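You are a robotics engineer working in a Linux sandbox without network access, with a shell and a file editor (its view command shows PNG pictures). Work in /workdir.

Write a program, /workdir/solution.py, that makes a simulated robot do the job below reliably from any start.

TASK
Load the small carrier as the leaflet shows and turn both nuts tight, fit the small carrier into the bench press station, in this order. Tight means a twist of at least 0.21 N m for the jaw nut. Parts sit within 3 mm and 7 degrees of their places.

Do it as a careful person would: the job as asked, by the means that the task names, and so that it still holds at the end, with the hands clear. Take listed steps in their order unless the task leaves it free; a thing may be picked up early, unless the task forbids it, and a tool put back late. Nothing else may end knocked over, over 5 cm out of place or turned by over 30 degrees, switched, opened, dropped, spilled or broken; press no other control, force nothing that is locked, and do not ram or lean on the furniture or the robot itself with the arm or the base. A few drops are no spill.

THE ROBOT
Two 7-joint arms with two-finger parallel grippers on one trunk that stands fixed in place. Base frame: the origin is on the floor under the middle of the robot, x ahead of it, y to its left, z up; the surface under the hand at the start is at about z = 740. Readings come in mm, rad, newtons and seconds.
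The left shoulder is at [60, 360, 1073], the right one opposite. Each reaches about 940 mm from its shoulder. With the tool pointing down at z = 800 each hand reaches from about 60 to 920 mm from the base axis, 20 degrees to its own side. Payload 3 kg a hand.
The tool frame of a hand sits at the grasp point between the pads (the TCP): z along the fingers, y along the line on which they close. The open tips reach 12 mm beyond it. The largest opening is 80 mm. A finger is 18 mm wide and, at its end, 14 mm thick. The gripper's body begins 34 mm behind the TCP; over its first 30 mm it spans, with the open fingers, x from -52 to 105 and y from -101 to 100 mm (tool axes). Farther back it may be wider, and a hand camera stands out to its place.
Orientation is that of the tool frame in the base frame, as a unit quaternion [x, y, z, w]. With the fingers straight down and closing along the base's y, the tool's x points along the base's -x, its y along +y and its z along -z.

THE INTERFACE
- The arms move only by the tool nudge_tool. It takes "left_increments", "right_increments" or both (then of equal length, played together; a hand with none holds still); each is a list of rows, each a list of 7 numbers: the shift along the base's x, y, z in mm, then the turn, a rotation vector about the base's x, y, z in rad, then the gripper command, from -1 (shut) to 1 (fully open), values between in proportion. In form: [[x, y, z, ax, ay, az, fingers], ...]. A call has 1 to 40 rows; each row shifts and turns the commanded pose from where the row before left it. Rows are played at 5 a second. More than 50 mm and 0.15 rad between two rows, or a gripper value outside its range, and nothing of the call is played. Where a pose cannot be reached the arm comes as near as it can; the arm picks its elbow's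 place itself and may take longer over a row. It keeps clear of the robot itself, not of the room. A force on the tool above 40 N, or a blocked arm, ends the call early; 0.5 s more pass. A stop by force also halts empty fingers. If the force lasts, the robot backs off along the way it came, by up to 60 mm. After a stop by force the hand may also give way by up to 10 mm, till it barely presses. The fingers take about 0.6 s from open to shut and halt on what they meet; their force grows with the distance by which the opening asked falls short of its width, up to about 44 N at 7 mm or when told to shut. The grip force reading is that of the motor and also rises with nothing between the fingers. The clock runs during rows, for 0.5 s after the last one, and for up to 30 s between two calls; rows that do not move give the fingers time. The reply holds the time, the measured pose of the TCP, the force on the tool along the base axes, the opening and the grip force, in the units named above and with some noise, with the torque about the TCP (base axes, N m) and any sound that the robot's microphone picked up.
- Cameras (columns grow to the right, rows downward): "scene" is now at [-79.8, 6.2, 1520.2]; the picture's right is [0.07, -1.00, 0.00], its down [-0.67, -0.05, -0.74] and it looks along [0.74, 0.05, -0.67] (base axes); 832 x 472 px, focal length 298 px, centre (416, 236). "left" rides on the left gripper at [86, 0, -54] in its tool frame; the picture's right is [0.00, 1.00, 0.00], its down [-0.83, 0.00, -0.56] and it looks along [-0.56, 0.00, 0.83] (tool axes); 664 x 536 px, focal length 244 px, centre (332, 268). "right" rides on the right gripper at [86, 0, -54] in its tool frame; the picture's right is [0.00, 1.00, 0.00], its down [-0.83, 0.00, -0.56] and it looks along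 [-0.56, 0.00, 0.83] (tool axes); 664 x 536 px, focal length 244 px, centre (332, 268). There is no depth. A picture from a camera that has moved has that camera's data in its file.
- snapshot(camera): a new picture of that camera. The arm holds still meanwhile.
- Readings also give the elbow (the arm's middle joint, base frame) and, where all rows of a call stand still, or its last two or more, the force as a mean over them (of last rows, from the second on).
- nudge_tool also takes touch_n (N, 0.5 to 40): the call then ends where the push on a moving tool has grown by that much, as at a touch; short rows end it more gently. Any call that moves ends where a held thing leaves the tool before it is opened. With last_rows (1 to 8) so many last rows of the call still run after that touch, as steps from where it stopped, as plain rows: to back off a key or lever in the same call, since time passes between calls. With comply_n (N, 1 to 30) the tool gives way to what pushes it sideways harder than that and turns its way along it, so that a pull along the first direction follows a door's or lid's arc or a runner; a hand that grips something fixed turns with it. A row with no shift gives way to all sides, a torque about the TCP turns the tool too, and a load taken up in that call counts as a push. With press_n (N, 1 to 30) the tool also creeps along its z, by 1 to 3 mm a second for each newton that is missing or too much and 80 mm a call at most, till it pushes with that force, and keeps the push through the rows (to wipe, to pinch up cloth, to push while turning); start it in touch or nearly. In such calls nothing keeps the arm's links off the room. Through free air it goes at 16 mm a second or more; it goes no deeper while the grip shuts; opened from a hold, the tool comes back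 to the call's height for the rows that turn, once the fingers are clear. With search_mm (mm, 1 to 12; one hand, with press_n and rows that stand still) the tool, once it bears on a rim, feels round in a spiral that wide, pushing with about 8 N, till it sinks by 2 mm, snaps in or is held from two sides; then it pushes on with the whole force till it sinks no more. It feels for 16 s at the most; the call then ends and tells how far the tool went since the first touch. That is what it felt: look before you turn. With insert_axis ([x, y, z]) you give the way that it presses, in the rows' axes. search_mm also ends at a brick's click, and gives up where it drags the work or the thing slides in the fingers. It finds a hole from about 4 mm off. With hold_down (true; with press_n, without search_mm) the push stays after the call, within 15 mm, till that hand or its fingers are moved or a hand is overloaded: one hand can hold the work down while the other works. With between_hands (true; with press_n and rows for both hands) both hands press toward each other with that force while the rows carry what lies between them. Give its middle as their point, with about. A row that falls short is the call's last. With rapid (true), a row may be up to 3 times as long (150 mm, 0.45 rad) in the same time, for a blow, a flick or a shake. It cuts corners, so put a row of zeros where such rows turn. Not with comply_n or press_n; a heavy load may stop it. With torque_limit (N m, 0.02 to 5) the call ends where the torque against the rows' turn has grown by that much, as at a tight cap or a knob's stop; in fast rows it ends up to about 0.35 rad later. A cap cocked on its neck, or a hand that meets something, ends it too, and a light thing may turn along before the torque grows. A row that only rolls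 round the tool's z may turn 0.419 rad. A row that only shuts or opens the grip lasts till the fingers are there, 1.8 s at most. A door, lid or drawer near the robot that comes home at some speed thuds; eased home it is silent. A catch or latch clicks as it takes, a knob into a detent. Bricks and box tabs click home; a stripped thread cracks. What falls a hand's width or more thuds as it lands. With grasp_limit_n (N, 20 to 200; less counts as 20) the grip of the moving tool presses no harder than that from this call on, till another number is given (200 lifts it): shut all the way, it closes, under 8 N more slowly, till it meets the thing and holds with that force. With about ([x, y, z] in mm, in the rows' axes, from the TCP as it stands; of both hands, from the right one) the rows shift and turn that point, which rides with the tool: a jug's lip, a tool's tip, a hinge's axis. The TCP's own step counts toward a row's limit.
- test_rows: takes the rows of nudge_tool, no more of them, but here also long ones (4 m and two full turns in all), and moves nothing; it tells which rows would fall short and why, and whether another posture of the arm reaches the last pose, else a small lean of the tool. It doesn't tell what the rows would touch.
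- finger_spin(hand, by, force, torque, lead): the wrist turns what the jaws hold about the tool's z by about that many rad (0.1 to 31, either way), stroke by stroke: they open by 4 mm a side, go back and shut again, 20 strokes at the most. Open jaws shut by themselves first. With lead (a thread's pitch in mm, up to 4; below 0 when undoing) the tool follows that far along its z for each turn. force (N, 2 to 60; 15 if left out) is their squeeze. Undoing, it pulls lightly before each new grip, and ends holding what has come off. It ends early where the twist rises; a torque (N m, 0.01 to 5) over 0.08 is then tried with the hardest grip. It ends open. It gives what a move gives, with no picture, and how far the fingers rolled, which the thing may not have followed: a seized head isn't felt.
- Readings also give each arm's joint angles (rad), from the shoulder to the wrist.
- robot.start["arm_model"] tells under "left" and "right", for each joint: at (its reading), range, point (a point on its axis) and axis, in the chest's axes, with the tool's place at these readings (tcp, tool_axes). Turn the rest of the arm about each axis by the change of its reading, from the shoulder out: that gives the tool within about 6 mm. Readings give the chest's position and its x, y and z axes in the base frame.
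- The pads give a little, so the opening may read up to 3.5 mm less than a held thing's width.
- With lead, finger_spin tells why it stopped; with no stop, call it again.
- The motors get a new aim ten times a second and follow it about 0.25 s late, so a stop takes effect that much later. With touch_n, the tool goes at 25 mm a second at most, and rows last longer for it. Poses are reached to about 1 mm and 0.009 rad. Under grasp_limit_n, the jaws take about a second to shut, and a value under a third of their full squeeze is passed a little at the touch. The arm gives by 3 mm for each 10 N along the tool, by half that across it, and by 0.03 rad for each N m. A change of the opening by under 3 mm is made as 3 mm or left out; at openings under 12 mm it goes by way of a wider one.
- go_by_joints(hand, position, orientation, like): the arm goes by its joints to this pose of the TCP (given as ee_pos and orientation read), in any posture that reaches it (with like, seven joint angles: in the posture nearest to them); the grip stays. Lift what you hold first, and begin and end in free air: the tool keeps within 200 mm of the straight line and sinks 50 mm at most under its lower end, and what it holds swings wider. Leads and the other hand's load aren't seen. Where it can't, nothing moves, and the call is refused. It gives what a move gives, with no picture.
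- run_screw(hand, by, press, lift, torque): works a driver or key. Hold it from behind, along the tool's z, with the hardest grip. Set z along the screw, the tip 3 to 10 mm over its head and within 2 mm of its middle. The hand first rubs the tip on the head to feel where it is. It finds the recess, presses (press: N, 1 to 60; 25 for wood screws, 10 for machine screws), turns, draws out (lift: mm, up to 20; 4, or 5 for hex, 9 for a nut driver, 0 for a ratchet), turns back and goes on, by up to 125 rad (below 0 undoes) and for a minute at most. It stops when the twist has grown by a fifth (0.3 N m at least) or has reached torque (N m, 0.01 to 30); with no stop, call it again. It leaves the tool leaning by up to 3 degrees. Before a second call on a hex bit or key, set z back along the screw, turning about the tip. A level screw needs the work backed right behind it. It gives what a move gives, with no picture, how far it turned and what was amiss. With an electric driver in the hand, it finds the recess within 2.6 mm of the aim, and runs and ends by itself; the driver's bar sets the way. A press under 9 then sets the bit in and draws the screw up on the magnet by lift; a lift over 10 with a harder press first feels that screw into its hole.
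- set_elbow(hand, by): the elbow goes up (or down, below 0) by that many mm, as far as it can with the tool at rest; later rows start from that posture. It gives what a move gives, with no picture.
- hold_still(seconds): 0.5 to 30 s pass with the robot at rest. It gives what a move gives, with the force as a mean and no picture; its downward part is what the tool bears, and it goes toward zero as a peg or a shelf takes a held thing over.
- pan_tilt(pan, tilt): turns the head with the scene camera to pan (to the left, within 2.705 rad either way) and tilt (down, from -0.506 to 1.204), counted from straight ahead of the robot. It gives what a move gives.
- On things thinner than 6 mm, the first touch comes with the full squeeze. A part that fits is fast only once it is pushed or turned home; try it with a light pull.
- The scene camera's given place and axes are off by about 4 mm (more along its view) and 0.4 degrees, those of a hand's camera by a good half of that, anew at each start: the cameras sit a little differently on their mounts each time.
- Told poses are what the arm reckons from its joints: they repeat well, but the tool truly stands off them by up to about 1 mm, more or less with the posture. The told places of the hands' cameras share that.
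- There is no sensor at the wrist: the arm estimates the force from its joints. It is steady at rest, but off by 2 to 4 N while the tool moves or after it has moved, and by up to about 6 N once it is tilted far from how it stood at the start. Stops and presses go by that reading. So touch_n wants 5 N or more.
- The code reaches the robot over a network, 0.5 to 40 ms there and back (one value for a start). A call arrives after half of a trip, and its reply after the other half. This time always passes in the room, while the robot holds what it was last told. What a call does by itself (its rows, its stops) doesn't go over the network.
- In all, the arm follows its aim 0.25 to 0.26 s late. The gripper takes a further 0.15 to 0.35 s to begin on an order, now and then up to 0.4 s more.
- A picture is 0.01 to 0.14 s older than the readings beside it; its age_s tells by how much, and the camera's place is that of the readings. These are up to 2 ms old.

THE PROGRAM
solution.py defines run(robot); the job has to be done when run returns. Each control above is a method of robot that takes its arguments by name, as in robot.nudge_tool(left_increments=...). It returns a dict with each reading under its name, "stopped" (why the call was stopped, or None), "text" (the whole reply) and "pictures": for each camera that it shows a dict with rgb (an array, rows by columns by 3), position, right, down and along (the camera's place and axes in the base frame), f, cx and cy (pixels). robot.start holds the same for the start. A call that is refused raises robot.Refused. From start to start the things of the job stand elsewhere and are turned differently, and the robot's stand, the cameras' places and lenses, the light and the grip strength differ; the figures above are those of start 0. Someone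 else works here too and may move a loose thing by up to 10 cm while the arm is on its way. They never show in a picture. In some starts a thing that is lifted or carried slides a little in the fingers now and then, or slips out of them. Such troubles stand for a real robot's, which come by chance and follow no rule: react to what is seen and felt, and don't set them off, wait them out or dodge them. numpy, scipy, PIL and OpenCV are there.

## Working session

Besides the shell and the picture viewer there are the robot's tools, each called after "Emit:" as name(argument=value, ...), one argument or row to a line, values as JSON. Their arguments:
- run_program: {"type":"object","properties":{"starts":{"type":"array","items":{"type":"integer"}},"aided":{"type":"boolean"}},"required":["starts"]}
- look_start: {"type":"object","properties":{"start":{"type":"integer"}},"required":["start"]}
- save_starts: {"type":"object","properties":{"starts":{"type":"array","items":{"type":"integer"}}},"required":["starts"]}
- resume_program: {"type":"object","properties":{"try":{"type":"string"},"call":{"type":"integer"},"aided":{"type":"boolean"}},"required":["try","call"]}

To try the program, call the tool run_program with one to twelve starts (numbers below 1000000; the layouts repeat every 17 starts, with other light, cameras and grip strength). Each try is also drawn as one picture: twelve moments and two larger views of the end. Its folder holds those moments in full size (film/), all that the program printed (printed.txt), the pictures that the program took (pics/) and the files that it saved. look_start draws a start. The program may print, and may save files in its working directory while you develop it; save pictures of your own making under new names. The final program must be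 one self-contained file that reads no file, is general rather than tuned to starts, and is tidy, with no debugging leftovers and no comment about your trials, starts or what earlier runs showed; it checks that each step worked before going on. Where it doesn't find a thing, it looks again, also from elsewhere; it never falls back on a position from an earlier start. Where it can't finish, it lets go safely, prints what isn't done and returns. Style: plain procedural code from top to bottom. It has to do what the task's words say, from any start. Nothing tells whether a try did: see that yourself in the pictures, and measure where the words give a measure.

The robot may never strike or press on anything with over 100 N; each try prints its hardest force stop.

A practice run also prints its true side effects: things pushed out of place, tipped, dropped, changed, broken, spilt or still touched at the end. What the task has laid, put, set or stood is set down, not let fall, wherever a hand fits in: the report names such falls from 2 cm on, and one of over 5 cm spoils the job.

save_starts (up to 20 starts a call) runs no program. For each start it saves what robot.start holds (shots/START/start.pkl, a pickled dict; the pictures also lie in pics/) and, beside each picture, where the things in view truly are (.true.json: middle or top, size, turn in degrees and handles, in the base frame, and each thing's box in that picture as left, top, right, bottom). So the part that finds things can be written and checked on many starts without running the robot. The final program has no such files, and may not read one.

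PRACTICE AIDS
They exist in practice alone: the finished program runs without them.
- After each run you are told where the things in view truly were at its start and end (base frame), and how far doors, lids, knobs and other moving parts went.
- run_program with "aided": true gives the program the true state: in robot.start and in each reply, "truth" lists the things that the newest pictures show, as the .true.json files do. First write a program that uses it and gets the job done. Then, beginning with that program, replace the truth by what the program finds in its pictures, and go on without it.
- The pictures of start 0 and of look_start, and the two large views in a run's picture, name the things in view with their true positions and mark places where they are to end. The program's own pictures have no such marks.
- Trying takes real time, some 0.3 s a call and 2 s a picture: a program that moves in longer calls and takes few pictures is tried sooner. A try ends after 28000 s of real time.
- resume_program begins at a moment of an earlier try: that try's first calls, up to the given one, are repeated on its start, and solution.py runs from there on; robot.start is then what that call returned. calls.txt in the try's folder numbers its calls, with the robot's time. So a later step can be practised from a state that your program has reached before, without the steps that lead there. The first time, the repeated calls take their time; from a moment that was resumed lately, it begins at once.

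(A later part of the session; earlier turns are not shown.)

```bash
cd /workdir; cat src/c_motion.py
```

```text
# ---------------------------------------------------------------- arms

UPPER_ARM, FOREARM, WRIST_OFFSET, HAND_LENGTH = 327.0, 393.0, 88.0, 207.0
ELBOW_CRANK = np.arctan(82.5 / 384)
PARKED_POSTURE = [-0.15, -0.2, -0.22, 2.49, -0.06, 0.85, -0.32]
TRAVEL_HEIGHT = 900.0
WIDER, LOOSE = 17.0, 10.0   # how far beyond a part's width the fingers open, to look at it and to let it go

rig = {}    # the robot, its last readings, the openings asked of its hands and the poses of their cameras


def reading(hand, name):
    return rig["readings"][f"{hand}_{name}"]


def tool_pose(hand):
    pose = shift(*reading(hand, "ee_pos"))
    pose[:3, :3] = Rotation.from_quat(reading(hand, "orientation")).as_matrix()
    return pose


def bearing(hand, pose):
    x, y, _ = pose[:3, 3] - SHOULDER[hand]
    return np.degrees(np.arctan2(y, x))


def middle_yaw(hand, pose):
    """The tool's yaw at which the wrist is in the middle of its range."""
    return bearing(hand, pose) - 45 * SIDE[hand]


def coordinates(hand, pose):
    """A tool pose as place, lean and yaw, with the yaw counted within the wrist's range."""
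    yaw, middle = yaw_of(pose @ DOWN), middle_yaw(hand, pose)
    lean = Rotation.from_matrix((pose @ DOWN @ turn(z=-yaw))[:3, :3]).as_rotvec(degrees=True)
    return np.array([*pose[:3, 3], *lean[:2], middle + wrapped(yaw - middle)])


def pose_from(x, y, z, lean_x, lean_y, yaw):
    return shift(x, y, z) @ turn(lean_x, lean_y) @ turn(z=yaw) @ DOWN


def spare_reach(hand, pose):
    """How much farther the arm could stretch with the tool at this pose."""
    to_shoulder = SHOULDER[hand] - moved(pose, (0, 0, -HAND_LENGTH))
    along = to_shoulder @ pose[:3, 2]
    across = np.linalg.norm(to_shoulder - along * pose[:3, 2])
    return UPPER_ARM + FOREARM - 1 - np.hypot(across - WRIST_OFFSET, along)


def within_reach(hand, pose):
    """The pose, leaned toward the shoulder as far as is needed and raised so that no finger dips."""
    outward = turn(z=bearing(hand, pose))
    for lean in np.arange(0, 30, 0.5):
        leaned = outward @ turn(y=-lean) @ outward.T @ pose
        leaned[:3, 3] = pose[:3, 3] + (0, 0, 0.7 * lean)
        if spare_reach(hand, leaned) > 3:
            break
    return leaned


def forearm_pose(hand, pose):
    """Where the forearm ends for a tool pose, with the elbow up and y toward the other arm."""
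    flange = moved(pose, (0, 0, -HAND_LENGTH))
    wrist = flange
    for _ in range(3):
        span = wrist - SHOULDER[hand]
        length = np.linalg.norm(span)
        cosine = (length ** 2 + FOREARM ** 2 - UPPER_ARM ** 2) / (2 * length * FOREARM)
        dip = np.arccos(np.clip(cosine, -1, 1)) + ELBOW_CRANK
        level = np.cross((0, 0, 1), span)
        along = Rotation.from_rotvec(dip * level / np.linalg.norm(level)).apply(span / length)
        axis = np.cross(along, pose[:3, 2])
        axis /= np.linalg.norm(axis)
        wrist = flange - WRIST_OFFSET * np.cross(pose[:3, 2], axis)
    forearm = shift(*wrist)
    forearm[:3, :3] = np.stack([np.cross(-SIDE[hand] * axis, along), -SIDE[hand] * axis, along], 1)
    return forearm


def play(hand, steps, **options):
    """Plays rows of shifts and turns. Returns whether they ran to their end."""
    rows = [[*map(float, step), rig["opening"][hand] / 40 - 1] for step in steps]
    for first in range(0, len(rows), 40):
        rig["readings"] = rig["robot"].nudge_tool(**{f"{hand}_increments": rows[first:first + 40]}, **options)
        if rig["readings"]["stopped"]:
            return False
    return True


def way_between(start, end):
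    """The shift and the turn from one pose to another, as in a row."""
    return np.array([*(end - start)[:3, 3], *Rotation.from_matrix(end[:3, :3] @ start[:3, :3].T).as_rotvec()])


def move(hand, *poses, step=45.0, swing=8.0, **options):
    """Takes the tool through poses, by at most step mm and swing degrees a row."""
    last, steps = tool_pose(hand), []
    for pose in poses:
        start = coordinates(hand, last)
        way = coordinates(hand, pose) - start
        count = int(max(np.linalg.norm(way[:3]) / step, (np.linalg.norm(way[3:5]) + abs(way[5])) / swing)) + 1
        for k in range(1, count + 1):
            now = pose_from(*(start + way * k / count))
            steps.append(way_between(last, now))
            last = now
    return play(hand, steps, **options)


def move_together(start, end, count, **options):
    """Moves both shut hands as one in that many rows, so that a pose which rides with them goes from start to end."""
    rows = [[*map(float, way_between(start, end) / count), -1]] * count
    about = (start - tool_pose("right"))[:3, 3].tolist()
    rig["readings"] = rig["robot"].nudge_tool(left_increments=rows, right_increments=rows, about=about, **options)


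def rise(hand, by, step=10.0):
    return move(hand, within_reach(hand, shift(z=by) @ tool_pose(hand)), step=step)


def sink_to(hand, pose, heights=(5, 2.5, 0)):
    """Comes down to a pose in short stages, each of which makes up for what the one before it missed."""
    for height in heights:
        move(hand, shift(z=height) @ pose, step=5)


def travel(hand, pose, opening=None):
    """Goes to a pose by way of a height that clears everything on the bench."""
    if opening is not None:
        rig["opening"][hand] = opening
    here = tool_pose(hand)
    if alike(here, pose, 15, 15):
        return move(hand, pose, step=20)
    over = [within_reach(hand, shift(z=TRAVEL_HEIGHT - end[2, 3]) @ end) for end in (here, pose)]
    return move(hand, *[top for top, end in zip(over, (here, pose)) if end[2, 3] < TRAVEL_HEIGHT], pose, step=35)


def twisted(hand, normal=0.0):
    """How far the upper arm has drifted round its own axis from a normal angle, in rad."""
    return abs(reading(hand, "joint angles")[2] - normal)


def park(hand):
    """Takes an empty hand out of the other one's range and straightens its arm there. Returns whether it is aside."""
    aside = pose_from(480, 520 * SIDE[hand], 1000, 0, 0, 0)
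    for _ in range(3):
        if apart(tool_pose(hand), aside) > 10:
            travel(hand, aside, 80)
    amiss = twisted(hand, PARKED_POSTURE[2]) > 0.3 or apart(tool_pose(hand), aside) > 10
    if amiss and tool_pose(hand)[2, 3] > TRAVEL_HEIGHT - 5:
        with contextlib.suppress(rig["robot"].Refused):
            rig["readings"] = rig["robot"].go_by_joints(
                hand=hand, position=aside[:3, 3].tolist(), orientation=[0, 1, 0, 0], like=PARKED_POSTURE)
    return apart(tool_pose(hand), aside) < 100


def make_way_for(hand):
    """Takes the other hand aside; this one goes aside first if it blocks that one's way."""
    other = "left" if hand == "right" else "right"
    if not park(other):
        park(hand)
        if not park(other):
            raise RuntimeError(f"the {other} hand does not get out of the way")
    if twisted(hand) > 0.7:
        park(hand)


def grip(hand, opening, **options):
    rig["opening"][hand] = opening
    play(hand, np.zeros((2, 6)), **options)


def holding(hand, width):
    return rig["opening"][hand] == 0 and abs(reading(hand, "grip_width") - width + 0.6) < 3


def let_go(hand):
    """Opens the fingers, after setting down whatever is still between them."""
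    width = reading(hand, "grip_width")
    if rig["opening"][hand] == 0 and width > 2:
        move(hand, shift(z=TABLE + 12 - tool_pose(hand)[2, 3]) @ tool_pose(hand), step=2, touch_n=6)
        grip(hand, min(80, width + LOOSE))
    rise(hand, 35)


def pause(seconds=0.5):
    rig["readings"] = rig["robot"].hold_still(seconds=seconds)


def look(hand):
    """A view from a hand's camera. The first one with open fingers also calibrates it."""
    pause()
    picture = rig["robot"].snapshot(camera=hand)["pictures"][hand]
    opening = reading(hand, "grip_width")
    told = Rotation.from_matrix(np.stack([picture[axis] for axis in ("right", "down", "along")], 1))
    tool = shift(*reading(hand, "ee_pos"))
    tool[:3, :3] = told.as_matrix() @ LENS[:3, :3].T
    view = {"rgb": np.asarray(picture["rgb"], np.float32), "f": picture["f"], "tool": tool,
            "centre": np.array([picture["cx"], picture["cy"]]),
            "solids": placed(finger_solids(opening), tool)["solids"]}
    if hand not in rig["lens"] and opening > 75:
        lens, share = lens_pose(view, tool, opening)
        if share > 0.8:
            rig["lens"][hand] = lens
    view["camera"] = tool @ rig["lens"].get(hand, LENS)
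    return view


def behind(view, *things):
    """The view, with things (shape, pose) added to what may hide something."""
    return dict(view, solids=view["solids"] + [solid for thing in things for solid in placed(*thing)["solids"]])


# ---------------------------------------------------------------- keeping clear
# A relief is a map of the heights of what stands on the bench, one cell for each square mm.

RELIEF_CORNER, RELIEF_SIZE = np.array([300, -600]), (900, 1600)
HEADROOM = 12.0
STEEPEST = 54.0


def relief_of(things):
    relief = np.full(RELIEF_SIZE, TABLE, np.float32)
    solids = [corners for thing in things for corners in placed(*thing)["corners"]]
    for corners in sorted(solids, key=lambda corners: corners[:, 2].max()):
        cells = np.round(corners[:, :2] - RELIEF_CORNER).astype(np.int32)
        cv2.fillConvexPoly(relief, cv2.convexHull(cells[:, ::-1].copy()), corners[:, 2].max())
    return relief


def ground(relief, points):
    cells = np.clip(points[..., :2] - RELIEF_CORNER + 0.5, 0, np.subtract(RELIEF_SIZE, 1)).astype(int)
    return relief[cells[..., 0], cells[..., 1]]


def overlap(relief, pose, points):
    """How far points that ride on a pose must rise to be clear of the relief."""
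    points = moved(pose, points)
    return (ground(relief, points) - points[:, 2]).max()


def arm_overlap(hand, relief, pose, points):
    """How far the tool must rise for both the points that ride on it and the forearm to be clear."""
    return max(overlap(relief, pose, points), overlap(relief, forearm_pose(hand, pose), forearm_points()))


def comfortable(hand, pose, slack=0.0):
    """Whether the arm reaches a pose with its wrist neither at the end of its turn nor stretched straight."""
    wound = abs(coordinates(hand, pose)[5] - middle_yaw(hand, pose))
    outward = pose[:3, 2] @ turn(z=bearing(hand, pose))[:3, 0]
    lean = tilt_of(pose @ DOWN)
    return (lean < STEEPEST and spare_reach(hand, pose) > 3 + slack and wound + lean / 2 < 162 - slack
            and -0.4 + slack / 150 < outward < 0.64 - slack / 150)


def usable(hand, pose, opening, relief, slack=0.0):
    return comfortable(hand, pose, slack) and arm_overlap(hand, relief, pose, hand_points(opening)) < 0.5


def low_route(hand, stops, points, relief):
    """Coordinates of waypoints along the stops, each as low as keeps the points clear."""
    places = [coordinates(hand, stop) for stop in stops]
    route = [places[0]]
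    for start, end in zip(places, places[1:]):
        count = int(max(np.linalg.norm((end - start)[:2]) / 22, np.linalg.norm((end - start)[3:]) / 8)) + 1
        route += list(np.linspace(start, end, 5 * count + 1)[1:])
    clear = [place[2] + arm_overlap(hand, relief, pose_from(*place), points) + HEADROOM for place in route]
    route, clear = np.array(route[::5]), maximum_filter1d(clear, 17, mode="nearest")[::5]
    clear[[0, -1]] = np.maximum(clear, route[:, 2])[[0, -1]]
    route[:, 2] = np.minimum(np.maximum.accumulate(clear), np.maximum.accumulate(clear[::-1])[::-1])
    return route
```

```bash
cd /workdir; ./pl.sh 073_start135 85 190 | cut -c1-190; echo; ./pl.sh 073_start131 83 160 | cut -c1-190
```

```text
 119.3 c87 #87 over_part pad (840.0 299.5 755.3 y3.1 t0.1) share 0.70 | true-est [-1. 0.5] z [754.0, 762.0] yaw 3.0 tilt 0
 123.1 c90 l pick {'touch_n': 8} [839.4 304.3 769. ] F [1.0, 2.2, 4.5] Tz -0.02 w 62.2 0.0
 124.9 c91 l pick {} [839.7 304.4 769.3] F [0.1, 1.7, 4.2] Tz -0.06 w 51.4 21.1
 129.0 c93 l carry {} [751.8 89.8 786. ] F [2.5, 1.7, 0.4] Tz -0.2 w 41.4 0.1 STOP the held thing left the tool; the commanded
 129.0 c93 == put_on_bench left
 132.5 c94 l let_go {'touch_n': 6} [752.4 89.7 762.9] F [-1.4, 0.7, 0.6] Tz -0.02 w 0.0 10.7 TOUCH
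 134.1 c95 l let_go {} [752.1 89.5 763.1] F [0.2, 1.4, 0.8] Tz -0.04 w 51.5 0.2
 140.2 c99 == slide_carrier
 140.2 c99 == find_loose left nylon pad
 150.8 c108 truly [([756.0, 104.0, 744.0], 0.0, 0, [740.0, 748.0])]
 200.1 c117 refine 3 pad (756.7 102.9 746.7 y0.2 t0.4) share 0.97 | true-est [-0.7 1.1] z [740.0, 748.0] yaw 0.0 tilt 0
 215.3 c120 l pick {'touch_n': 8} [757.4 107.6 756.9] F [1.1, 0.4, 0.1] Tz -0.13 w 61.5 0.0
 217.1 c121 l pick {} [757.2 108. 757.1] F [1.0, 0.2, 0.8] Tz -0.12 w 51.0 21.4
 220.7 c125 #125 see_hold pad (699.7 96.3 781.8 y0.3 t0.5) share 0.97 | true-est [-0.7 0.7] z [779.0, 787.0] yaw 0.0 tilt 0
 220.7 c125 #125 see_hold pad (699.7 96.3 781.8 y0.3 t0.5) share 0.98 | true-est [-0.7 0.7] z [779.0, 787.0] yaw 0.0 tilt 0
 220.7 c125 #125 see_hold pad (699.7 96.3 781.8 y0.3 t0.5) share 0.98 | true-est [-0.7 0.7] z [779.0, 787.0] yaw 0.0 tilt 0
 225.2 c130 #130 see_hold pad (641.6 87.4 779.9 y-0.1 t0.4) share 0.73 | true-est [-0.6 0.6] z [777.0, 786.0] yaw 0.0 tilt 1
 225.2 c130 #130 see_hold pad (641.6 87.4 779.9 y-0.2 t0.5) share 0.74 | true-est [-0.6 0.6] z [777.0, 786.0] yaw 0.0 tilt 1
 225.2 c130 #130 see_hold pad (641.6 87.4 779.9 y-0.2 t0.5) share 0.74 | true-est [-0.6 0.6] z [777.0, 786.0] yaw 0.0 tilt 1
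 225.2 c130 #130 follow_carrier stack (641.6 88.1 741.4 y0.2 t0.1) share 0.78 | true-est [-1.1 1. ] z [740.0, 838.0] yaw 0.0 tilt 0
 228.4 c133 sunk err [ 0.1 0.3 0.5 -0.4 -0.2 -0.2]
 230.4 c134 l insert {'touch_n': 7} [642. 92.3 773.5] F [1.3, 1.4, -0.9] Tz -0.05 w 51.0 21.2 TOUCH
 234.7 c139 #139 follow_carrier stack (641.5 87.9 742.0 y0.2 t0.2) share 0.83 | true-est [-1. 1.2] z [740.0, 838.0] yaw 0.0 tilt 0
 234.7 c139 #139 seen_seated pad (641.7 87.7 754.7 y-0.1 t0.4) share 0.88 | true-est [-0.7 1.3] z [752.0, 760.0] yaw 0.0 tilt 0
 240.4 c142 == slide_carrier
 240.4 c142 == find_loose left nylon pad
 250.8 c151 truly [([641.0, 89.0, 756.0], 0.0, 0, [752.0, 760.0])]
 299.5 c160 refine 3 pad (641.4 87.5 758.1 y-0.2 t0.4) share 0.97 | true-est [-0.4 1.5] z [752.0, 760.0] yaw 0.0 tilt 0
 299.5 c160 == load far side plate left
 299.5 c160 == slide_carrier
 314.9 c163 #163 over_part side plate (734.2 304.8 744.0 y2.6 t0.0) share 0.96 | true-est [-1.2 2.2] z [744.0, 790.0] yaw 3.0 tilt 0
 318.6 c166 l pick {'touch_n': 8} [734.8 304.7 785.2] F [2.3, 1.5, 1.1] Tz -0.05 w 15.1 0.1
 319.9 c167 l pick {} [734.6 305.1 785.1] F [2.1, 0.6, 0.9] Tz -0.1 w 4.8 21.1
 323.7 c171 #171 see_hold side plate (712.8 205.6 775.6 y1.5 t0.5) share 0.92 | true-est [-0.8 3.4] z [775.0, 821.0] yaw 1.0 tilt 0
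 323.7 c171 #171 see_hold side plate (712.8 206.2 777.0 y1.6 t1.0) share 0.97 | true-est [-0.8 2.8] z [775.0, 821.0] yaw 1.0 tilt 0
 323.7 c171 #171 see_hold side plate (712.8 206.1 776.9 y1.6 t1.0) share 0.97 | true-est [-0.8 2.9] z [775.0, 821.0] yaw 1.0 tilt 0
 327.3 c175 #175 see_hold side plate (699.3 147.0 774.5 y1.2 t0.4) share 0.90 | true-est [-0.3 3. ] z [774.0, 820.0] yaw 1.0 tilt 0
 327.3 c175 #175 see_hold side plate (699.3 147.6 775.7 y1.2 t0.9) share 0.92 | true-est [-0.3 2.4] z [774.0, 820.0] yaw 1.0 tilt 0
 327.3 c175 #175 see_hold side plate (699.3 147.6 775.7 y1.2 t0.9) share 0.92 | true-est [-0.3 2.4] z [774.0, 820.0] yaw 1.0 tilt 0
 331.7 c180 #180 see_hold side plate (686.2 87.5 769.8 y0.2 t0.5) share 0.90 | true-est [-0.2 3.5] z [769.0, 816.0] yaw 0.0 tilt 1
 331.7 c180 #180 see_hold side plate (686.2 88.0 770.9 y0.2 t1.1) share 0.96 | true-est [-0.2 3. ] z [769.0, 816.0] yaw 0.0 tilt 1
 331.7 c180 #180 see_hold side plate (686.2 88.1 771.0 y0.2 t1.1) share 0.96 | true-est [-0.2 2.9] z [769.0, 816.0] yaw 0.0 tilt 1
 331.7 c180 #180 follow_carrier stack (641.6 88.0 741.8 y0.2 t0.3) share 0.82 | true-est [-1.2 0.9] z [740.0, 838.0] yaw 0.0 tilt 0
 334.9 c183 sunk err [ 0.1 0.3 -0.3 -0.3 0.3 -0.4]
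 336.0 c184 l insert {'touch_n': 7} [685.4 89.5 799.8] F [2.1, 0.7, 0.9] Tz -0.12 w 4.8 20.8 TOUCH
 338.9 c185 l put_on_seat {'press_n': 9, 'insert_axis': [0, 0, -1]} [685.7 88.8 799.2] F [-0.8, 1.0, 7.2] Tz -0.05 w 4.8 20.4
 340.1 c186 l insert {'touch_n': 7} [685.3 88.7 797.7] F [1.8, 0.5, -1.5] Tz -0.05 w 4.8 21.4 TOUCH
 350.6 c187 l put_on_seat {'press_n': 9, 'insert_axis': [0, 0, -1], 'search_mm': 4} [688.8 85.8 789.8] F [0.9, 1.6, 1.4] Tz -0.03 w 4.8 20.9 STOP it sank and bears again,
 351.6 c188 l insert {'touch_n': 7} [688.8 85.8 789.9] F [1.5, 0.8, 1.1] Tz -0.01 w 4.8 21.0 TOUCH
 368.8 c189 l put_on_seat {'press_n': 9, 'insert_axis': [0, 0, -1], 'search_mm': 4} [688.9 86. 789. ] F [-2.5, -2.0, 7.9] Tz -0.14 w 4.8 20.7 ['the left tool went since t
Done: the carrier is loaded, its nuts are tight and it stands in the press.

 109.3 c83 #83 follow_carrier stack (641.9 91.2 739.6 y0.3 t0.0) share 0.82 | true-est [-0.4 -1. ] z [740.0, 838.0] yaw 0.0 tilt 0
 109.3 c83 #83 seen_seated dowel (642.1 59.0 742.6 y160.3 t0.8) share 0.92 | true-est [-0.1 -1. ] z [743.0, 769.0] yaw 1.0 tilt 0
 109.3 c83 == load nylon pad left
 109.3 c83 == slide_carrier
 116.9 c86 #86 over_part pad (802.2 306.0 754.0 y9.2 t0.0) share 0.28 | true-est [-51.2 -12. ] z [754.0, 762.0] yaw 9.0 tilt 0
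 121.9 c89 == slide_carrier
 121.9 c89 == find_loose left nylon pad
 130.8 c98 truly [([751.0, 294.0, 758.0], 9.0, 0, [754.0, 762.0])]
 179.7 c107 refine 3 pad (751.1 295.0 757.3 y9.2 t0.4) share 0.98 | true-est [-0.1 -1. ] z [754.0, 762.0] yaw 9.0 tilt 0
 179.7 c107 grasp [755.1 270.3 766.3 -0. -0. -80.8] in part [ 0. -25. 12.1] z [ 0. 0. -1.] y [ 1. -0. 0.] w 52
 195.0 c110 l pick {'touch_n': 8} [755.5 269.8 766.2] F [2.8, 0.4, -0.5] Tz 0.14 w 62.0 0.0
 196.8 c111 l pick {} [755.5 270. 766.2] F [2.4, -0.1, -0.3] Tz 0.13 w 51.2 43.3
 196.8 c111 == put_on_bench left
 202.8 c115 l let_go {'touch_n': 6} [775.5 125.2 752.4] F [2.8, -1.1, 2.0] Tz 0.06 w 51.2 43.2
 203.9 c116 l let_go {} [775.5 125.2 752.4] F [2.7, -1.0, 2.1] Tz 0.06 w 61.2 0.0
 210.1 c120 == slide_carrier
 210.1 c120 == find_loose left nylon pad
 220.9 c129 truly [([771.0, 149.0, 744.0], 9.0, 0, [740.0, 748.0])]
 270.1 c138 refine 3 pad (771.4 150.5 743.3 y9.4 t0.2) share 0.96 | true-est [-0.4 -1.5] z [740.0, 748.0] yaw 9.0 tilt 0
 290.3 c141 l pick {'touch_n': 8} [770.5 154.8 753.9] F [4.1, -0.6, -1.2] Tz 0.02 w 62.0 0.1
 292.1 c142 l pick {} [770.5 154.7 753.7] F [4.3, -0.6, -1.2] Tz 0.01 w 50.8 43.6
 295.5 c146 #146 see_hold pad (751.6 88.0 770.9 y0.2 t0.3) share 0.94 | true-est [-0.6 -1. ] z [771.0, 779.0] yaw 0.0 tilt 0
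 295.5 c146 #146 see_hold pad (751.6 88.0 770.9 y0.2 t0.3) share 0.94 | true-est [-0.6 -1. ] z [771.0, 779.0] yaw 0.0 tilt 0
 295.5 c146 #146 see_hold pad (751.6 88.0 770.9 y0.2 t0.3) share 0.94 | true-est [-0.6 -1. ] z [771.0, 779.0] yaw 0.0 tilt 0
 299.0 c150 #150 see_hold pad (696.6 89.0 781.2 y0.2 t0.4) share 0.96 | true-est [-0.6 -2. ] z [781.0, 790.0] yaw 0.0 tilt 0
 299.0 c150 #150 see_hold pad (696.6 88.9 781.2 y0.2 t0.4) share 0.97 | true-est [-0.6 -1.9] z [781.0, 790.0] yaw 0.0 tilt 0
 299.0 c150 #150 see_hold pad (696.6 88.9 781.2 y0.2 t0.4) share 0.97 | true-est [-0.6 -1.9] z [781.0, 790.0] yaw 0.0 tilt 0
 303.5 c155 #155 see_hold pad (641.6 90.4 780.8 y0.4 t0.4) share 0.91 | true-est [-0.6 -1.4] z [780.0, 789.0] yaw 0.0 tilt 1
 303.5 c155 #155 see_hold pad (641.6 90.4 780.8 y0.4 t0.4) share 0.94 | true-est [-0.6 -1.4] z [780.0, 789.0] yaw 0.0 tilt 1
 303.5 c155 #155 see_hold pad (641.6 90.4 780.8 y0.4 t0.4) share 0.92 | true-est [-0.6 -1.4] z [780.0, 789.0] yaw 0.0 tilt 1
 303.5 c155 #155 follow_carrier stack (641.9 91.5 739.7 y0.3 t0.0) share 0.86 | true-est [-0.3 -1.2] z [740.0, 838.0] yaw 0.0 tilt 0
 306.6 c158 sunk err [ 0.2 0.2 -0.1 0.1 0.2 0. ]
 308.3 c159 l insert {'touch_n': 7} [642. 95.5 771. ] F [0.7, -0.5, 3.8] Tz -0.05 w 50.8 43.0
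Done: the carrier is loaded, its nuts are tight and it stands in the press.
```

```bash
cd /workdir; ./pl.sh 073_start135 189 275 | cut -c1-220; echo; ./pl.sh 073_start135 0 45 | cut -c1-190
```

```text
 368.8 c189 l put_on_seat {'press_n': 9, 'insert_axis': [0, 0, -1], 'search_mm': 4} [688.9 86. 789. ] F [-2.5, -2.0, 7.9] Tz -0.14 w 4.8 20.7 ['the left tool went since t
 370.7 c192 #192 see_hold side plate (685.9 90.1 766.0 y0.5 t0.1) share 0.81 | true-est [-0.9 6.9] z [762.0, 821.0] yaw 0.0 tilt 18
 370.7 c192 #192 see_hold side plate (685.9 100.6 770.5 y0.4 t16.5) share 0.99 | true-est [-0.9 -3.6] z [762.0, 821.0] yaw 0.0 tilt 18
 370.7 c192 #192 see_hold side plate (685.9 100.7 770.6 y0.4 t16.8) share 0.98 | true-est [-0.9 -3.7] z [762.0, 821.0] yaw 0.0 tilt 18
 375.0 c197 #197 see_hold side plate (685.2 88.5 770.3 y0.2 t0.1) share 0.97 | true-est [-0.2 2.5] z [767.0, 815.0] yaw 0.0 tilt 1
 375.0 c197 #197 see_hold side plate (685.2 88.4 770.3 y0.3 t0.3) share 0.97 | true-est [-0.2 2.6] z [767.0, 815.0] yaw 0.0 tilt 1
 375.0 c197 #197 see_hold side plate (685.2 88.4 770.3 y0.3 t0.3) share 0.97 | true-est [-0.2 2.6] z [767.0, 815.0] yaw 0.0 tilt 1
 375.0 c197 #197 follow_carrier stack (643.0 93.2 740.9 y0.0 t0.4) share 0.57 | true-est [0.3 3.6] z [740.0, 838.0] yaw 0.0 tilt 0
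 378.0 c200 #200 see_hold side plate (686.6 93.0 769.4 y-0.2 t0.3) share 0.98 | true-est [-0.6 3. ] z [767.0, 814.0] yaw -1.0 tilt 1
 378.0 c200 #200 see_hold side plate (686.6 93.1 769.4 y-0.3 t0.2) share 0.98 | true-est [-0.6 2.9] z [767.0, 814.0] yaw -1.0 tilt 1
 378.0 c200 #200 see_hold side plate (686.6 93.0 769.3 y-0.2 t0.3) share 0.98 | true-est [-0.6 3. ] z [767.0, 814.0] yaw -1.0 tilt 1
 378.0 c200 #200 follow_carrier stack (643.9 95.1 741.6 y-0.1 t0.3) share 0.58 | true-est [-0.4 1.5] z [740.0, 838.0] yaw 0.0 tilt 0
 381.3 c203 sunk err [ 0.5 -0.3 0. 0.3 0.1 -0.1]
 383.2 c204 l insert {'touch_n': 7} [687.1 95.1 783.5] F [1.5, 0.4, 2.1] Tz -0.16 w 4.8 20.9 TOUCH
 386.1 c205 l put_on_seat {'press_n': 9, 'insert_axis': [0, 0, -1]} [687.3 95.2 783.4] F [-1.2, 1.3, 8.2] Tz -0.13 w 4.8 20.8
 387.2 c206 l insert {'touch_n': 7} [687.3 95.6 783.1] F [1.1, 1.1, -0.3] Tz -0.08 w 4.8 21.3 TOUCH
 404.3 c207 l put_on_seat {'press_n': 9, 'insert_axis': [0, 0, -1], 'search_mm': 4} [687.5 95.5 782.5] F [0.8, 0.4, 10.1] Tz -0.19 w 4.8 21.6 ['the left tool went since t
 408.8 c211 #211 follow_carrier stack (643.3 97.4 741.5 y-1.5 t0.2) share 0.59 | true-est [-1. 1.3] z [740.0, 838.0] yaw -1.0 tilt 0
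 408.8 c211 #211 seen_seated side plate (687.1 96.2 745.0 y-1.2 t0.2) share 0.90 | true-est [-1.1 0.8] z [743.0, 789.0] yaw -1.0 tilt 0
 408.8 c211 == load near side plate left
 408.8 c211 == slide_carrier
 414.0 c214 #214 over_part side plate (729.6 404.9 744.1 y2.7 t0.0) share 0.96 | true-est [-0.6 2.1] z [744.0, 790.0] yaw 3.0 tilt 0
 417.9 c217 l pick {'touch_n': 8} [729. 403.9 784.9] F [0.9, 1.3, 0.5] Tz -0.12 w 15.8 0.0
 419.2 c218 l pick {} [729.1 404.9 784.7] F [3.1, 2.5, 0.8] Tz -0.12 w 4.8 21.2
 425.6 c222 #222 see_hold side plate (709.2 94.7 800.2 y-1.5 t0.5) share 0.85 | true-est [-0.2 3.3] z [800.0, 846.0] yaw -2.0 tilt 0
 425.6 c222 #222 see_hold side plate (709.2 95.4 801.8 y-1.4 t1.0) share 0.91 | true-est [-0.2 2.6] z [800.0, 846.0] yaw -2.0 tilt 0
 425.6 c222 #222 see_hold side plate (709.2 95.4 801.9 y-1.4 t1.4) share 0.92 | true-est [-0.2 2.6] z [800.0, 846.0] yaw -2.0 tilt 0
 429.0 c226 #226 see_hold side plate (665.5 96.3 801.0 y-1.4 t0.6) share 0.83 | true-est [-0.5 3.7] z [801.0, 847.0] yaw -2.0 tilt 0
 429.0 c226 #226 see_hold side plate (665.5 97.3 802.7 y-1.4 t0.9) share 0.92 | true-est [-0.5 2.7] z [801.0, 847.0] yaw -2.0 tilt 0
 429.0 c226 #226 see_hold side plate (665.6 97.2 802.6 y-1.4 t1.0) share 0.92 | true-est [-0.6 2.8] z [801.0, 847.0] yaw -2.0 tilt 0
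 433.5 c231 #231 see_hold side plate (600.5 98.6 770.1 y-1.3 t0.3) share 0.89 | true-est [-0.5 3.4] z [770.0, 817.0] yaw -2.0 tilt 1
 433.5 c231 #231 see_hold side plate (600.5 99.6 771.9 y-1.3 t0.7) share 0.99 | true-est [-0.5 2.4] z [770.0, 817.0] yaw -2.0 tilt 1
 433.5 c231 #231 see_hold side plate (600.5 99.5 771.9 y-1.3 t0.9) share 0.98 | true-est [-0.5 2.5] z [770.0, 817.0] yaw -2.0 tilt 1
 433.5 c231 #231 follow_carrier stack (644.2 96.9 741.7 y-1.2 t0.3) share 0.72 | true-est [-1.6 1.8] z [740.0, 838.0] yaw -1.0 tilt 0
 437.0 c234 sunk err [ 0.1 -1. 0.1 0.4 0.4 0. ]
 439.2 c235 l insert {'touch_n': 7} [600.6 97.4 784.2] F [0.2, 0.7, 1.8] Tz -0.08 w 4.8 21.0 TOUCH
 442.7 c239 #239 follow_carrier stack (643.8 97.7 742.2 y-1.2 t0.1) share 0.77 | true-est [-0.3 1.2] z [740.0, 838.0] yaw -1.0 tilt 0
 442.7 c239 #239 seen_seated side plate (600.0 98.8 745.0 y-1.5 t0.4) share 0.95 | true-est [0. 1.2] z [743.0, 789.0] yaw -1.0 tilt 0
 442.7 c239 == load finned head left
 442.7 c239 == slide_carrier
 448.4 c242 #242 over_part head (833.9 423.9 756.1 y2.6 t0.1) share 0.88 | true-est [-0.9 0.1] z [754.0, 808.0] yaw 3.0 tilt 0
 452.2 c245 l pick {'touch_n': 8} [834.1 423.6 805.2] F [0.2, -1.9, 2.3] Tz -0.06 w 56.0 0.1
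 454.2 c246 l pick {} [833.8 423.9 805.3] F [-0.5, 1.6, 2.7] Tz 0.06 w 46.1 21.0
 460.5 c250 #250 see_hold head (754.1 95.9 800.5 y-1.2 t0.2) share 0.46 | true-est [-0.1 1.1] z [799.0, 854.0] yaw -1.0 tilt 0
 460.5 c250 #250 see_hold head (754.2 96.3 802.1 y-1.2 t0.5) share 0.94 | true-est [-0.2 0.7] z [799.0, 854.0] yaw -1.0 tilt 0
 460.5 c250 #250 see_hold head (754.2 96.3 802.1 y-1.2 t0.5) share 0.94 | true-est [-0.2 0.7] z [799.0, 854.0] yaw -1.0 tilt 0
 464.3 c254 #254 see_hold head (698.7 97.4 800.6 y-1.2 t0.4) share 0.93 | true-est [-0.7 0.6] z [798.0, 852.0] yaw -1.0 tilt 0
 464.3 c254 #254 see_hold head (698.7 97.4 800.6 y-1.2 t0.4) share 0.94 | true-est [-0.7 0.6] z [798.0, 852.0] yaw -1.0 tilt 0
 464.3 c254 #254 see_hold head (698.7 97.3 800.6 y-1.2 t0.4) share 0.94 | true-est [-0.7 0.7] z [798.0, 852.0] yaw -1.0 tilt 0
 468.6 c259 #259 see_hold head (643.9 96.8 799.8 y-1.1 t0.3) share 0.96 | true-est [0.1 0.2] z [797.0, 852.0] yaw -1.0 tilt 0
 468.6 c259 #259 see_hold head (643.9 96.7 799.8 y-1.1 t0.4) share 0.96 | true-est [0.1 0.3] z [797.0, 852.0] yaw -1.0 tilt 0
 468.6 c259 #259 see_hold head (643.9 96.7 799.8 y-1.1 t0.4) share 0.96 | true-est [0.1 0.3] z [797.0, 852.0] yaw -1.0 tilt 0
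 468.6 c259 #259 follow_carrier stack (644.0 97.8 740.8 y-0.6 t0.1) share 0.77 | true-est [-0.5 1.7] z [740.0, 838.0] yaw -1.0 tilt 0
 472.1 c262 sunk err [-0. 0.2 -0.9 0.2 -0.1 -0.1]
 475.1 c263 l insert {'touch_n': 7} [644.4 97.1 810.9] F [0.6, 1.8, -4.0] Tz -0.12 w 46.1 21.5 TOUCH
 478.0 c264 l put_on_seat {'press_n': 9, 'insert_axis': [0, 0, -1]} [643.9 97. 810.7] F [0.8, 3.9, 3.8] Tz -0.11 w 46.1 21.1
 482.4 c268 #268 follow_carrier stack (643.6 97.4 741.6 y-1.2 t0.0) share 0.74 | true-est [-0.1 1.6] z [740.0, 838.0] yaw -1.0 tilt 0
 482.4 c268 #268 seen_seated head (643.5 97.6 762.3 y-0.9 t0.4) share 0.90 | true-est [-0.5 0.4] z [760.0, 814.0] yaw -1.0 tilt 0
 482.4 c268 == load clamp jaw right
 482.4 c268 == slide_carrier
 492.1 c272 #272 over_part jaw (851.1 -206.9 758.2 y177.4 t0.0) share 0.91 | true-est [-0.1 -1.1] z [758.0, 768.0] yaw -2.0 tilt 0
 492.1 c272 == draw_closer right
 499.4 c274 r draw_closer {'touch_n': 10} [ 882.1 -209.3 773.9] F [-1.2, 0.0, 1.7] Tz 0.2 w 44.0 0.2
 501.9 c275 r draw_closer {'touch_n': 30} [ 846.9 -207.6 779.4] F [3.5, -0.9, 8.1] Tz 0.21 w 44.0 0.0
Done: the carrier is loaded, its nuts are tight and it stands in the press.

 19.9 c13 == load left dowel left
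 19.9 c13 == slide_carrier
 25.9 c16 #16 follow_carrier stack (773.1 64.6 742.4 y-15.7 t0.2) share 0.91 | true-est [-1.3 0.9] z [740.0, 838.0] yaw -16.0 tilt 0
 29.0 c18 l take_hold {'touch_n': 8} [708.5 82. 765.2] F [0.1, 0.9, -0.4] Tz -0.18 w 56.0 0.0
 30.8 c19 l take_hold {} [709.4 82.4 765.4] F [2.1, -1.0, -1.0] Tz -0.13 w 32.1 20.8
 38.6 c25 #25 follow_carrier stack (641.7 88.0 741.9 y0.3 t0.1) share 0.92 | true-est [-1. 1.2] z [740.0, 838.0] yaw 0.0 tilt 0
 44.2 c29 #29 over_part dowel (670.8 382.5 744.1 y22.7 t0.0) share 0.92 | true-est [-0.8 1.5] z [744.0, 770.0] yaw 3.0 tilt 0
 47.8 c32 l pick {'touch_n': 8} [671.1 382.5 768.3] F [-0.5, 1.8, 3.6] Tz -0.09 w 21.7 0.1
 49.1 c33 l pick {} [671.4 382.8 768.3] F [2.9, 2.9, 1.5] Tz -0.11 w 11.2 21.1
 55.0 c37 #37 see_hold dowel (751.2 88.8 783.0 y20.1 t0.3) share 0.75 | true-est [-1.2 2.2] z [782.0, 808.0] yaw 0.0 tilt 0
 55.0 c37 #37 see_hold dowel (750.9 89.6 784.0 y20.1 t1.4) share 0.79 | true-est [-0.9 1.4] z [782.0, 808.0] yaw 0.0 tilt 0
 55.0 c37 #37 see_hold dowel (751.1 89.0 783.5 y20.1 t1.1) share 0.79 | true-est [-1.1 2. ] z [782.0, 808.0] yaw 0.0 tilt 0
 58.5 c41 #41 see_hold dowel (696.7 104.3 783.8 y20.1 t0.4) share 0.78 | true-est [-0.7 2.7] z [783.0, 809.0] yaw 0.0 tilt 0
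 58.5 c41 #41 see_hold dowel (696.5 104.8 784.4 y20.1 t1.0) share 0.84 | true-est [-0.5 2.2] z [783.0, 809.0] yaw 0.0 tilt 0
 58.5 c41 #41 see_hold dowel (696.6 104.7 784.3 y20.1 t0.8) share 0.83 | true-est [-0.6 2.3] z [783.0, 809.0] yaw 0.0 tilt 0
Done: the carrier is loaded, its nuts are tight and it stands in the press.
```

```bash
cd /workdir; cat src/b_vision.py
```

```text
# ---------------------------------------------------------------- matching shapes to pictures
# A view has the picture, the camera's pose and lens, and the solids that may hide a thing.

HAND_ROW = 446
DIRECTIONS = 8


def pixels(view, points):
    """Where points given in the camera's axes lie in the picture."""
    return view["centre"] + view["f"] * points[..., :2] / np.maximum(points[..., 2:], 1.0)


def in_picture(view, spots):
    height, width = view["rgb"].shape[:2]
    return ((spots[..., 0] > 3) & (spots[..., 0] < width - 3)
            & (spots[..., 1] > 3) & (spots[..., 1] < min(HAND_ROW, height - 3)))


def unhidden(points, eye, solids):
    planes, firsts = np.vstack(solids), np.cumsum([0] + [len(solid) for solid in solids[:-1]])
    room = -0.35 - planes[:, 3] - points @ planes[:, :3].T
    rate = (eye - points) @ planes[:, :3].T
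    rate[abs(rate) < 1e-9] = 1e-9
    enters = np.maximum.reduceat(np.where(rate < 0, room / rate, 0), firsts, axis=1)
    leaves = np.minimum.reduceat(np.where(rate > 0, room / rate, 1), firsts, axis=1)
    return (np.maximum(enters, 0) >= np.minimum(leaves, 1)).all(1)


def seen_edges(view, shape, pose):
    """The edge points that nothing hides: in the shape's axes, in the camera's, and their normals in the picture."""
    eye = moved(inverse(pose), view["camera"][:3, 3])
    edges = [shape["edges"]]
    for x, y, radius, bottom, top in shape["rods"]:
        bearing = np.arctan2(eye[1] - y, eye[0] - x)
        graze = np.arccos(min(1.0, radius / max(np.hypot(eye[0] - x, eye[1] - y), 1e-6)))
        for angle in (bearing + graze, bearing - graze):
            at = (x + radius * np.cos(angle), y + radius * np.sin(angle))
            edges.append(line((*at, bottom), (*at, top), max(2.0, (top - bottom) / 12)))
    edges = np.vstack(edges)
    for solids in (shape["solids"], [planes @ pose for planes in view["solids"]]):
        if solids:
            edges = edges[unhidden(edges[:, :3], eye, solids)]
    relative = inverse(view["camera"]) @ pose
    points = moved(relative, edges[:, :3])
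    along = pixels(view, points + 0.1 * edges[:, 3:] @ relative[:3, :3].T) - pixels(view, points)
    normals = np.stack([along[:, 1], -along[:, 0]], 1) / (np.linalg.norm(along, axis=1, keepdims=True) + 1e-12)
    ahead = points[:, 2] > 15
    return edges[ahead, :3], points[ahead], normals[ahead]


def edge_offsets(view, spots, normals, reach):
    """For each spot: how far along its normal the likeliest edge lies, and how clear that edge is (0 to 1)."""
    steps = np.arange(-reach - 2, reach + 2.01, 0.5)
    across = np.stack([-normals[:, 1], normals[:, 0]], 1)
    strips = []
    for aside in (-1.2, 0, 1.2):
        grid = (spots[:, None] + steps[:, None] * normals[:, None] + aside * across[:, None] - 0.5).astype(np.float32)
        strips.append(cv2.remap(view["rgb"], grid[..., 0], grid[..., 1], cv2.INTER_CUBIC,
                                borderMode=cv2.BORDER_REPLICATE))
    profile = np.mean(strips, 0)
    slope = 2 * np.linalg.norm(gaussian_filter1d(profile, 1.0, axis=1, order=1), axis=2)
    askew = np.linalg.norm(strips[2] - strips[0], axis=2) / 2.4
    clear = np.clip((slope - askew) / (5 + 0.05 * profile.mean(2)) - 0.25, 0, 1)
    peak = (slope >= np.roll(slope, 1, 1)) & (slope > np.roll(slope, -1, 1)) & (abs(steps) <= reach)
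    merit = peak * clear * slope ** 0.3 * np.exp(-(steps / reach) ** 2)
    rows, best = np.arange(len(spots)), np.clip(merit.argmax(1), 1, len(steps) - 2)
    before, top, after = slope[rows, best - 1], slope[rows, best], slope[rows, best + 1]
    fine = np.clip(0.5 * (before - after) / np.minimum(before - 2 * top + after, -1e-6), -1, 1)
    return steps[best] + 0.5 * fine, clear[rows, best] * peak[rows, best]


def matches(view, shape, pose, reach):
    """A row for each visible edge point: how six small changes of the pose move it, its offset and its clearness."""
    local, points, normals = seen_edges(view, shape, pose)
    spots = pixels(view, points)
    keep = in_picture(view, spots)
    if keep.sum() < max(12, 0.25 * len(keep)):
        return np.zeros((0, 8))
    local, points, normals, spots = local[keep], points[keep], normals[keep], spots[keep]
    pull = np.hstack([normals, -(normals * points[:, :2]).sum(1, keepdims=True) / points[:, 2:]])
    pull = pull * view["f"] / points[:, 2:] @ (inverse(view["camera"]) @ pose)[:3, :3]
    return np.column_stack([pull, np.radians(np.cross(local, pull)), *edge_offsets(view, spots, normals, reach)])


def fit(views, shape, pose, spread, reaches=(4, 3, 2, 2, 2)):
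    """Refines a pose that is known to within spread (three shifts and three turns in its own axes).

    Returns the pose and the share of the shape's visible edges that the pictures bear out.
    """
    start, change, share = pose, np.zeros(6), 0.0
    stiffness = 1 / np.square(np.array(spread, float))
    for reach in reaches:
        rows = np.vstack([matches(view, shape, pose, reach) for view in views])
        if not len(rows):
            return start, 0.0
        slopes, offsets, clear = rows[:, :6], rows[:, 6], rows[:, 7]
        weights = 2 * clear / (1 + (offsets / (0.4 * reach)) ** 2) ** 2
        change += np.linalg.solve(slopes.T @ (slopes * weights[:, None]) + np.diag(stiffness),
                                  slopes.T @ (weights * offsets) - stiffness * change)
        pose = start @ shift(*change[:3]) @ turn(*change[3:])
        share = np.mean(np.minimum(2 * clear, 1) * np.clip(1.6 - abs(offsets), 0, 1))
    return pose, share


def edge_maps(view):
    """For each direction, a picture of how clear an edge of that direction is near each pixel."""
    if "maps" not in view:
        smooth = cv2.GaussianBlur(view["rgb"], (0, 0), 0.7)
        right, down = cv2.Sobel(smooth, -1, 1, 0) / 8, cv2.Sobel(smooth, -1, 0, 1) / 8
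        slopes = [np.linalg.norm(right * np.cos(a) + down * np.sin(a), axis=2)
                  for a in np.linspace(0, np.pi, DIRECTIONS, endpoint=False)]
        maps = []
        for k, slope in enumerate(slopes):
            clear = np.maximum(slope - 1.3 * slopes[k - DIRECTIONS // 2] - 1, 0)
            clear = (clear / (clear + 2 + 0.03 * smooth.mean(2))).astype(np.float32)
            maps.append(cv2.GaussianBlur(cv2.dilate(clear, np.ones((3, 3), np.uint8)), (0, 0), 1.0))
        view["maps"] = np.array(maps)
    return view["maps"]


def merits(view, shape, pose, shifts):
    """How well the shape matches the picture at each of the given shifts of a pose (base axes)."""
    _, points, normals = seen_edges(view, shape, pose)
    if len(points) < 12:
        return np.zeros(len(shifts))
    some = np.unique(np.linspace(0, len(points) - 1, 90).astype(int))
    ways = np.round(np.arctan2(normals[some, 1], normals[some, 0]) / np.pi * DIRECTIONS).astype(int) % DIRECTIONS
    spots = pixels(view, points[some] + (shifts @ view["camera"][:3, :3])[:, None])
    inside = in_picture(view, spots)
    spots = (spots * inside[..., None]).astype(int)
    return np.where(inside, edge_maps(view)[ways, spots[..., 1], spots[..., 0]], 0.1).sum(1) / (len(some) + 8)


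def pixel_size(views, pose):
    return min(np.linalg.norm(pose[:3, 3] - view["camera"][:3, 3]) / view["f"] for view in views)


def grid_of(axes, half_widths, gap):
    steps = [np.linspace(-half, half, 1 + 2 * int(half / gap + 0.9)) for half in half_widths]
    return np.stack(np.meshgrid(*steps), -1).reshape(-1, len(steps)) @ np.array(axes, float)


def likeliest(trials, count):
    """The poses of the best trials (merit, pose), no more than two of them at one place."""
    poses = []
    for _, pose in sorted(trials, key=lambda trial: -trial[0]):
        if len(poses) < count and sum(np.linalg.norm(pose[:3, 3] - other[:3, 3]) < 8 for other in poses) < 2:
            poses.append(pose)
    return poses


def search(views, shape, poses, axes, half_widths, spread):
    """Tries each pose, shifted along the axes, and refines the likeliest. Returns the best pose and its share."""
    trials = []
    for pose in poses:
        shifts = grid_of(axes, half_widths, 2.4 * pixel_size(views, pose))
        merit = sum(merits(view, shape, pose, shifts) for view in views)
        trials += [(merit[k], shift(*shifts[k]) @ pose) for k in {merit.argmax(), len(shifts) // 2}]
    best = max(likeliest(trials, 10), key=lambda start: fit(views, shape, start, spread)[1])
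    nudges = [np.multiply(axis, by * pixel_size(views, best)) for axis in axes for by in (-5, -2.5, 2.5, 5)]
    return max((fit(views, shape, shift(*nudge) @ best, spread) for nudge in [np.zeros(3)] + nudges),
               key=lambda found: found[1])


def tiles(radius):
    """The middles of tiles that cover a square, and half a tile's width."""
    count = int(np.ceil(radius / 25))
    middles = (2 * np.arange(count) + 1 - count) * radius / count
    return [shift(x, y) for x in middles for y in middles], radius / count


def search_level(view, shape, guess, radius, yaws):
    """Searches the level of guess, within radius of it and at the given turns from it."""
    middles, half = tiles(radius)
    poses = [middle @ guess @ turn(z=yaw) for middle in middles for yaw in yaws]
    height = 0.002 * np.linalg.norm(guess[:3, 3] - view["camera"][:3, 3])
    return search([view], shape, poses, np.eye(3)[:2], (half, half), (4, 4, height, 0.1, 0.1, 4))


def lens_pose(view, tool, opening):
    """Where a hand's camera truly sits on its tool, from how it sees the two pads."""
    pads = pad_edges(opening)
    view = dict(view, camera=tool @ LENS, solids=[])
    across, downward, along = view["camera"][:3, :3].T
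    poses = [shift(*along * depth) @ tool for depth in range(-12, 13, 2)]
    pose, share = search([view], pads, poses, [across, downward], (8, 8), (2, 2, 2, 0.15, 0.15, 0.15))
    pose, share = fit([view], pads, pose, (2, 2, 2, 0.15, 0.15, 0.15))
    return inverse(pose) @ view["camera"], share
```

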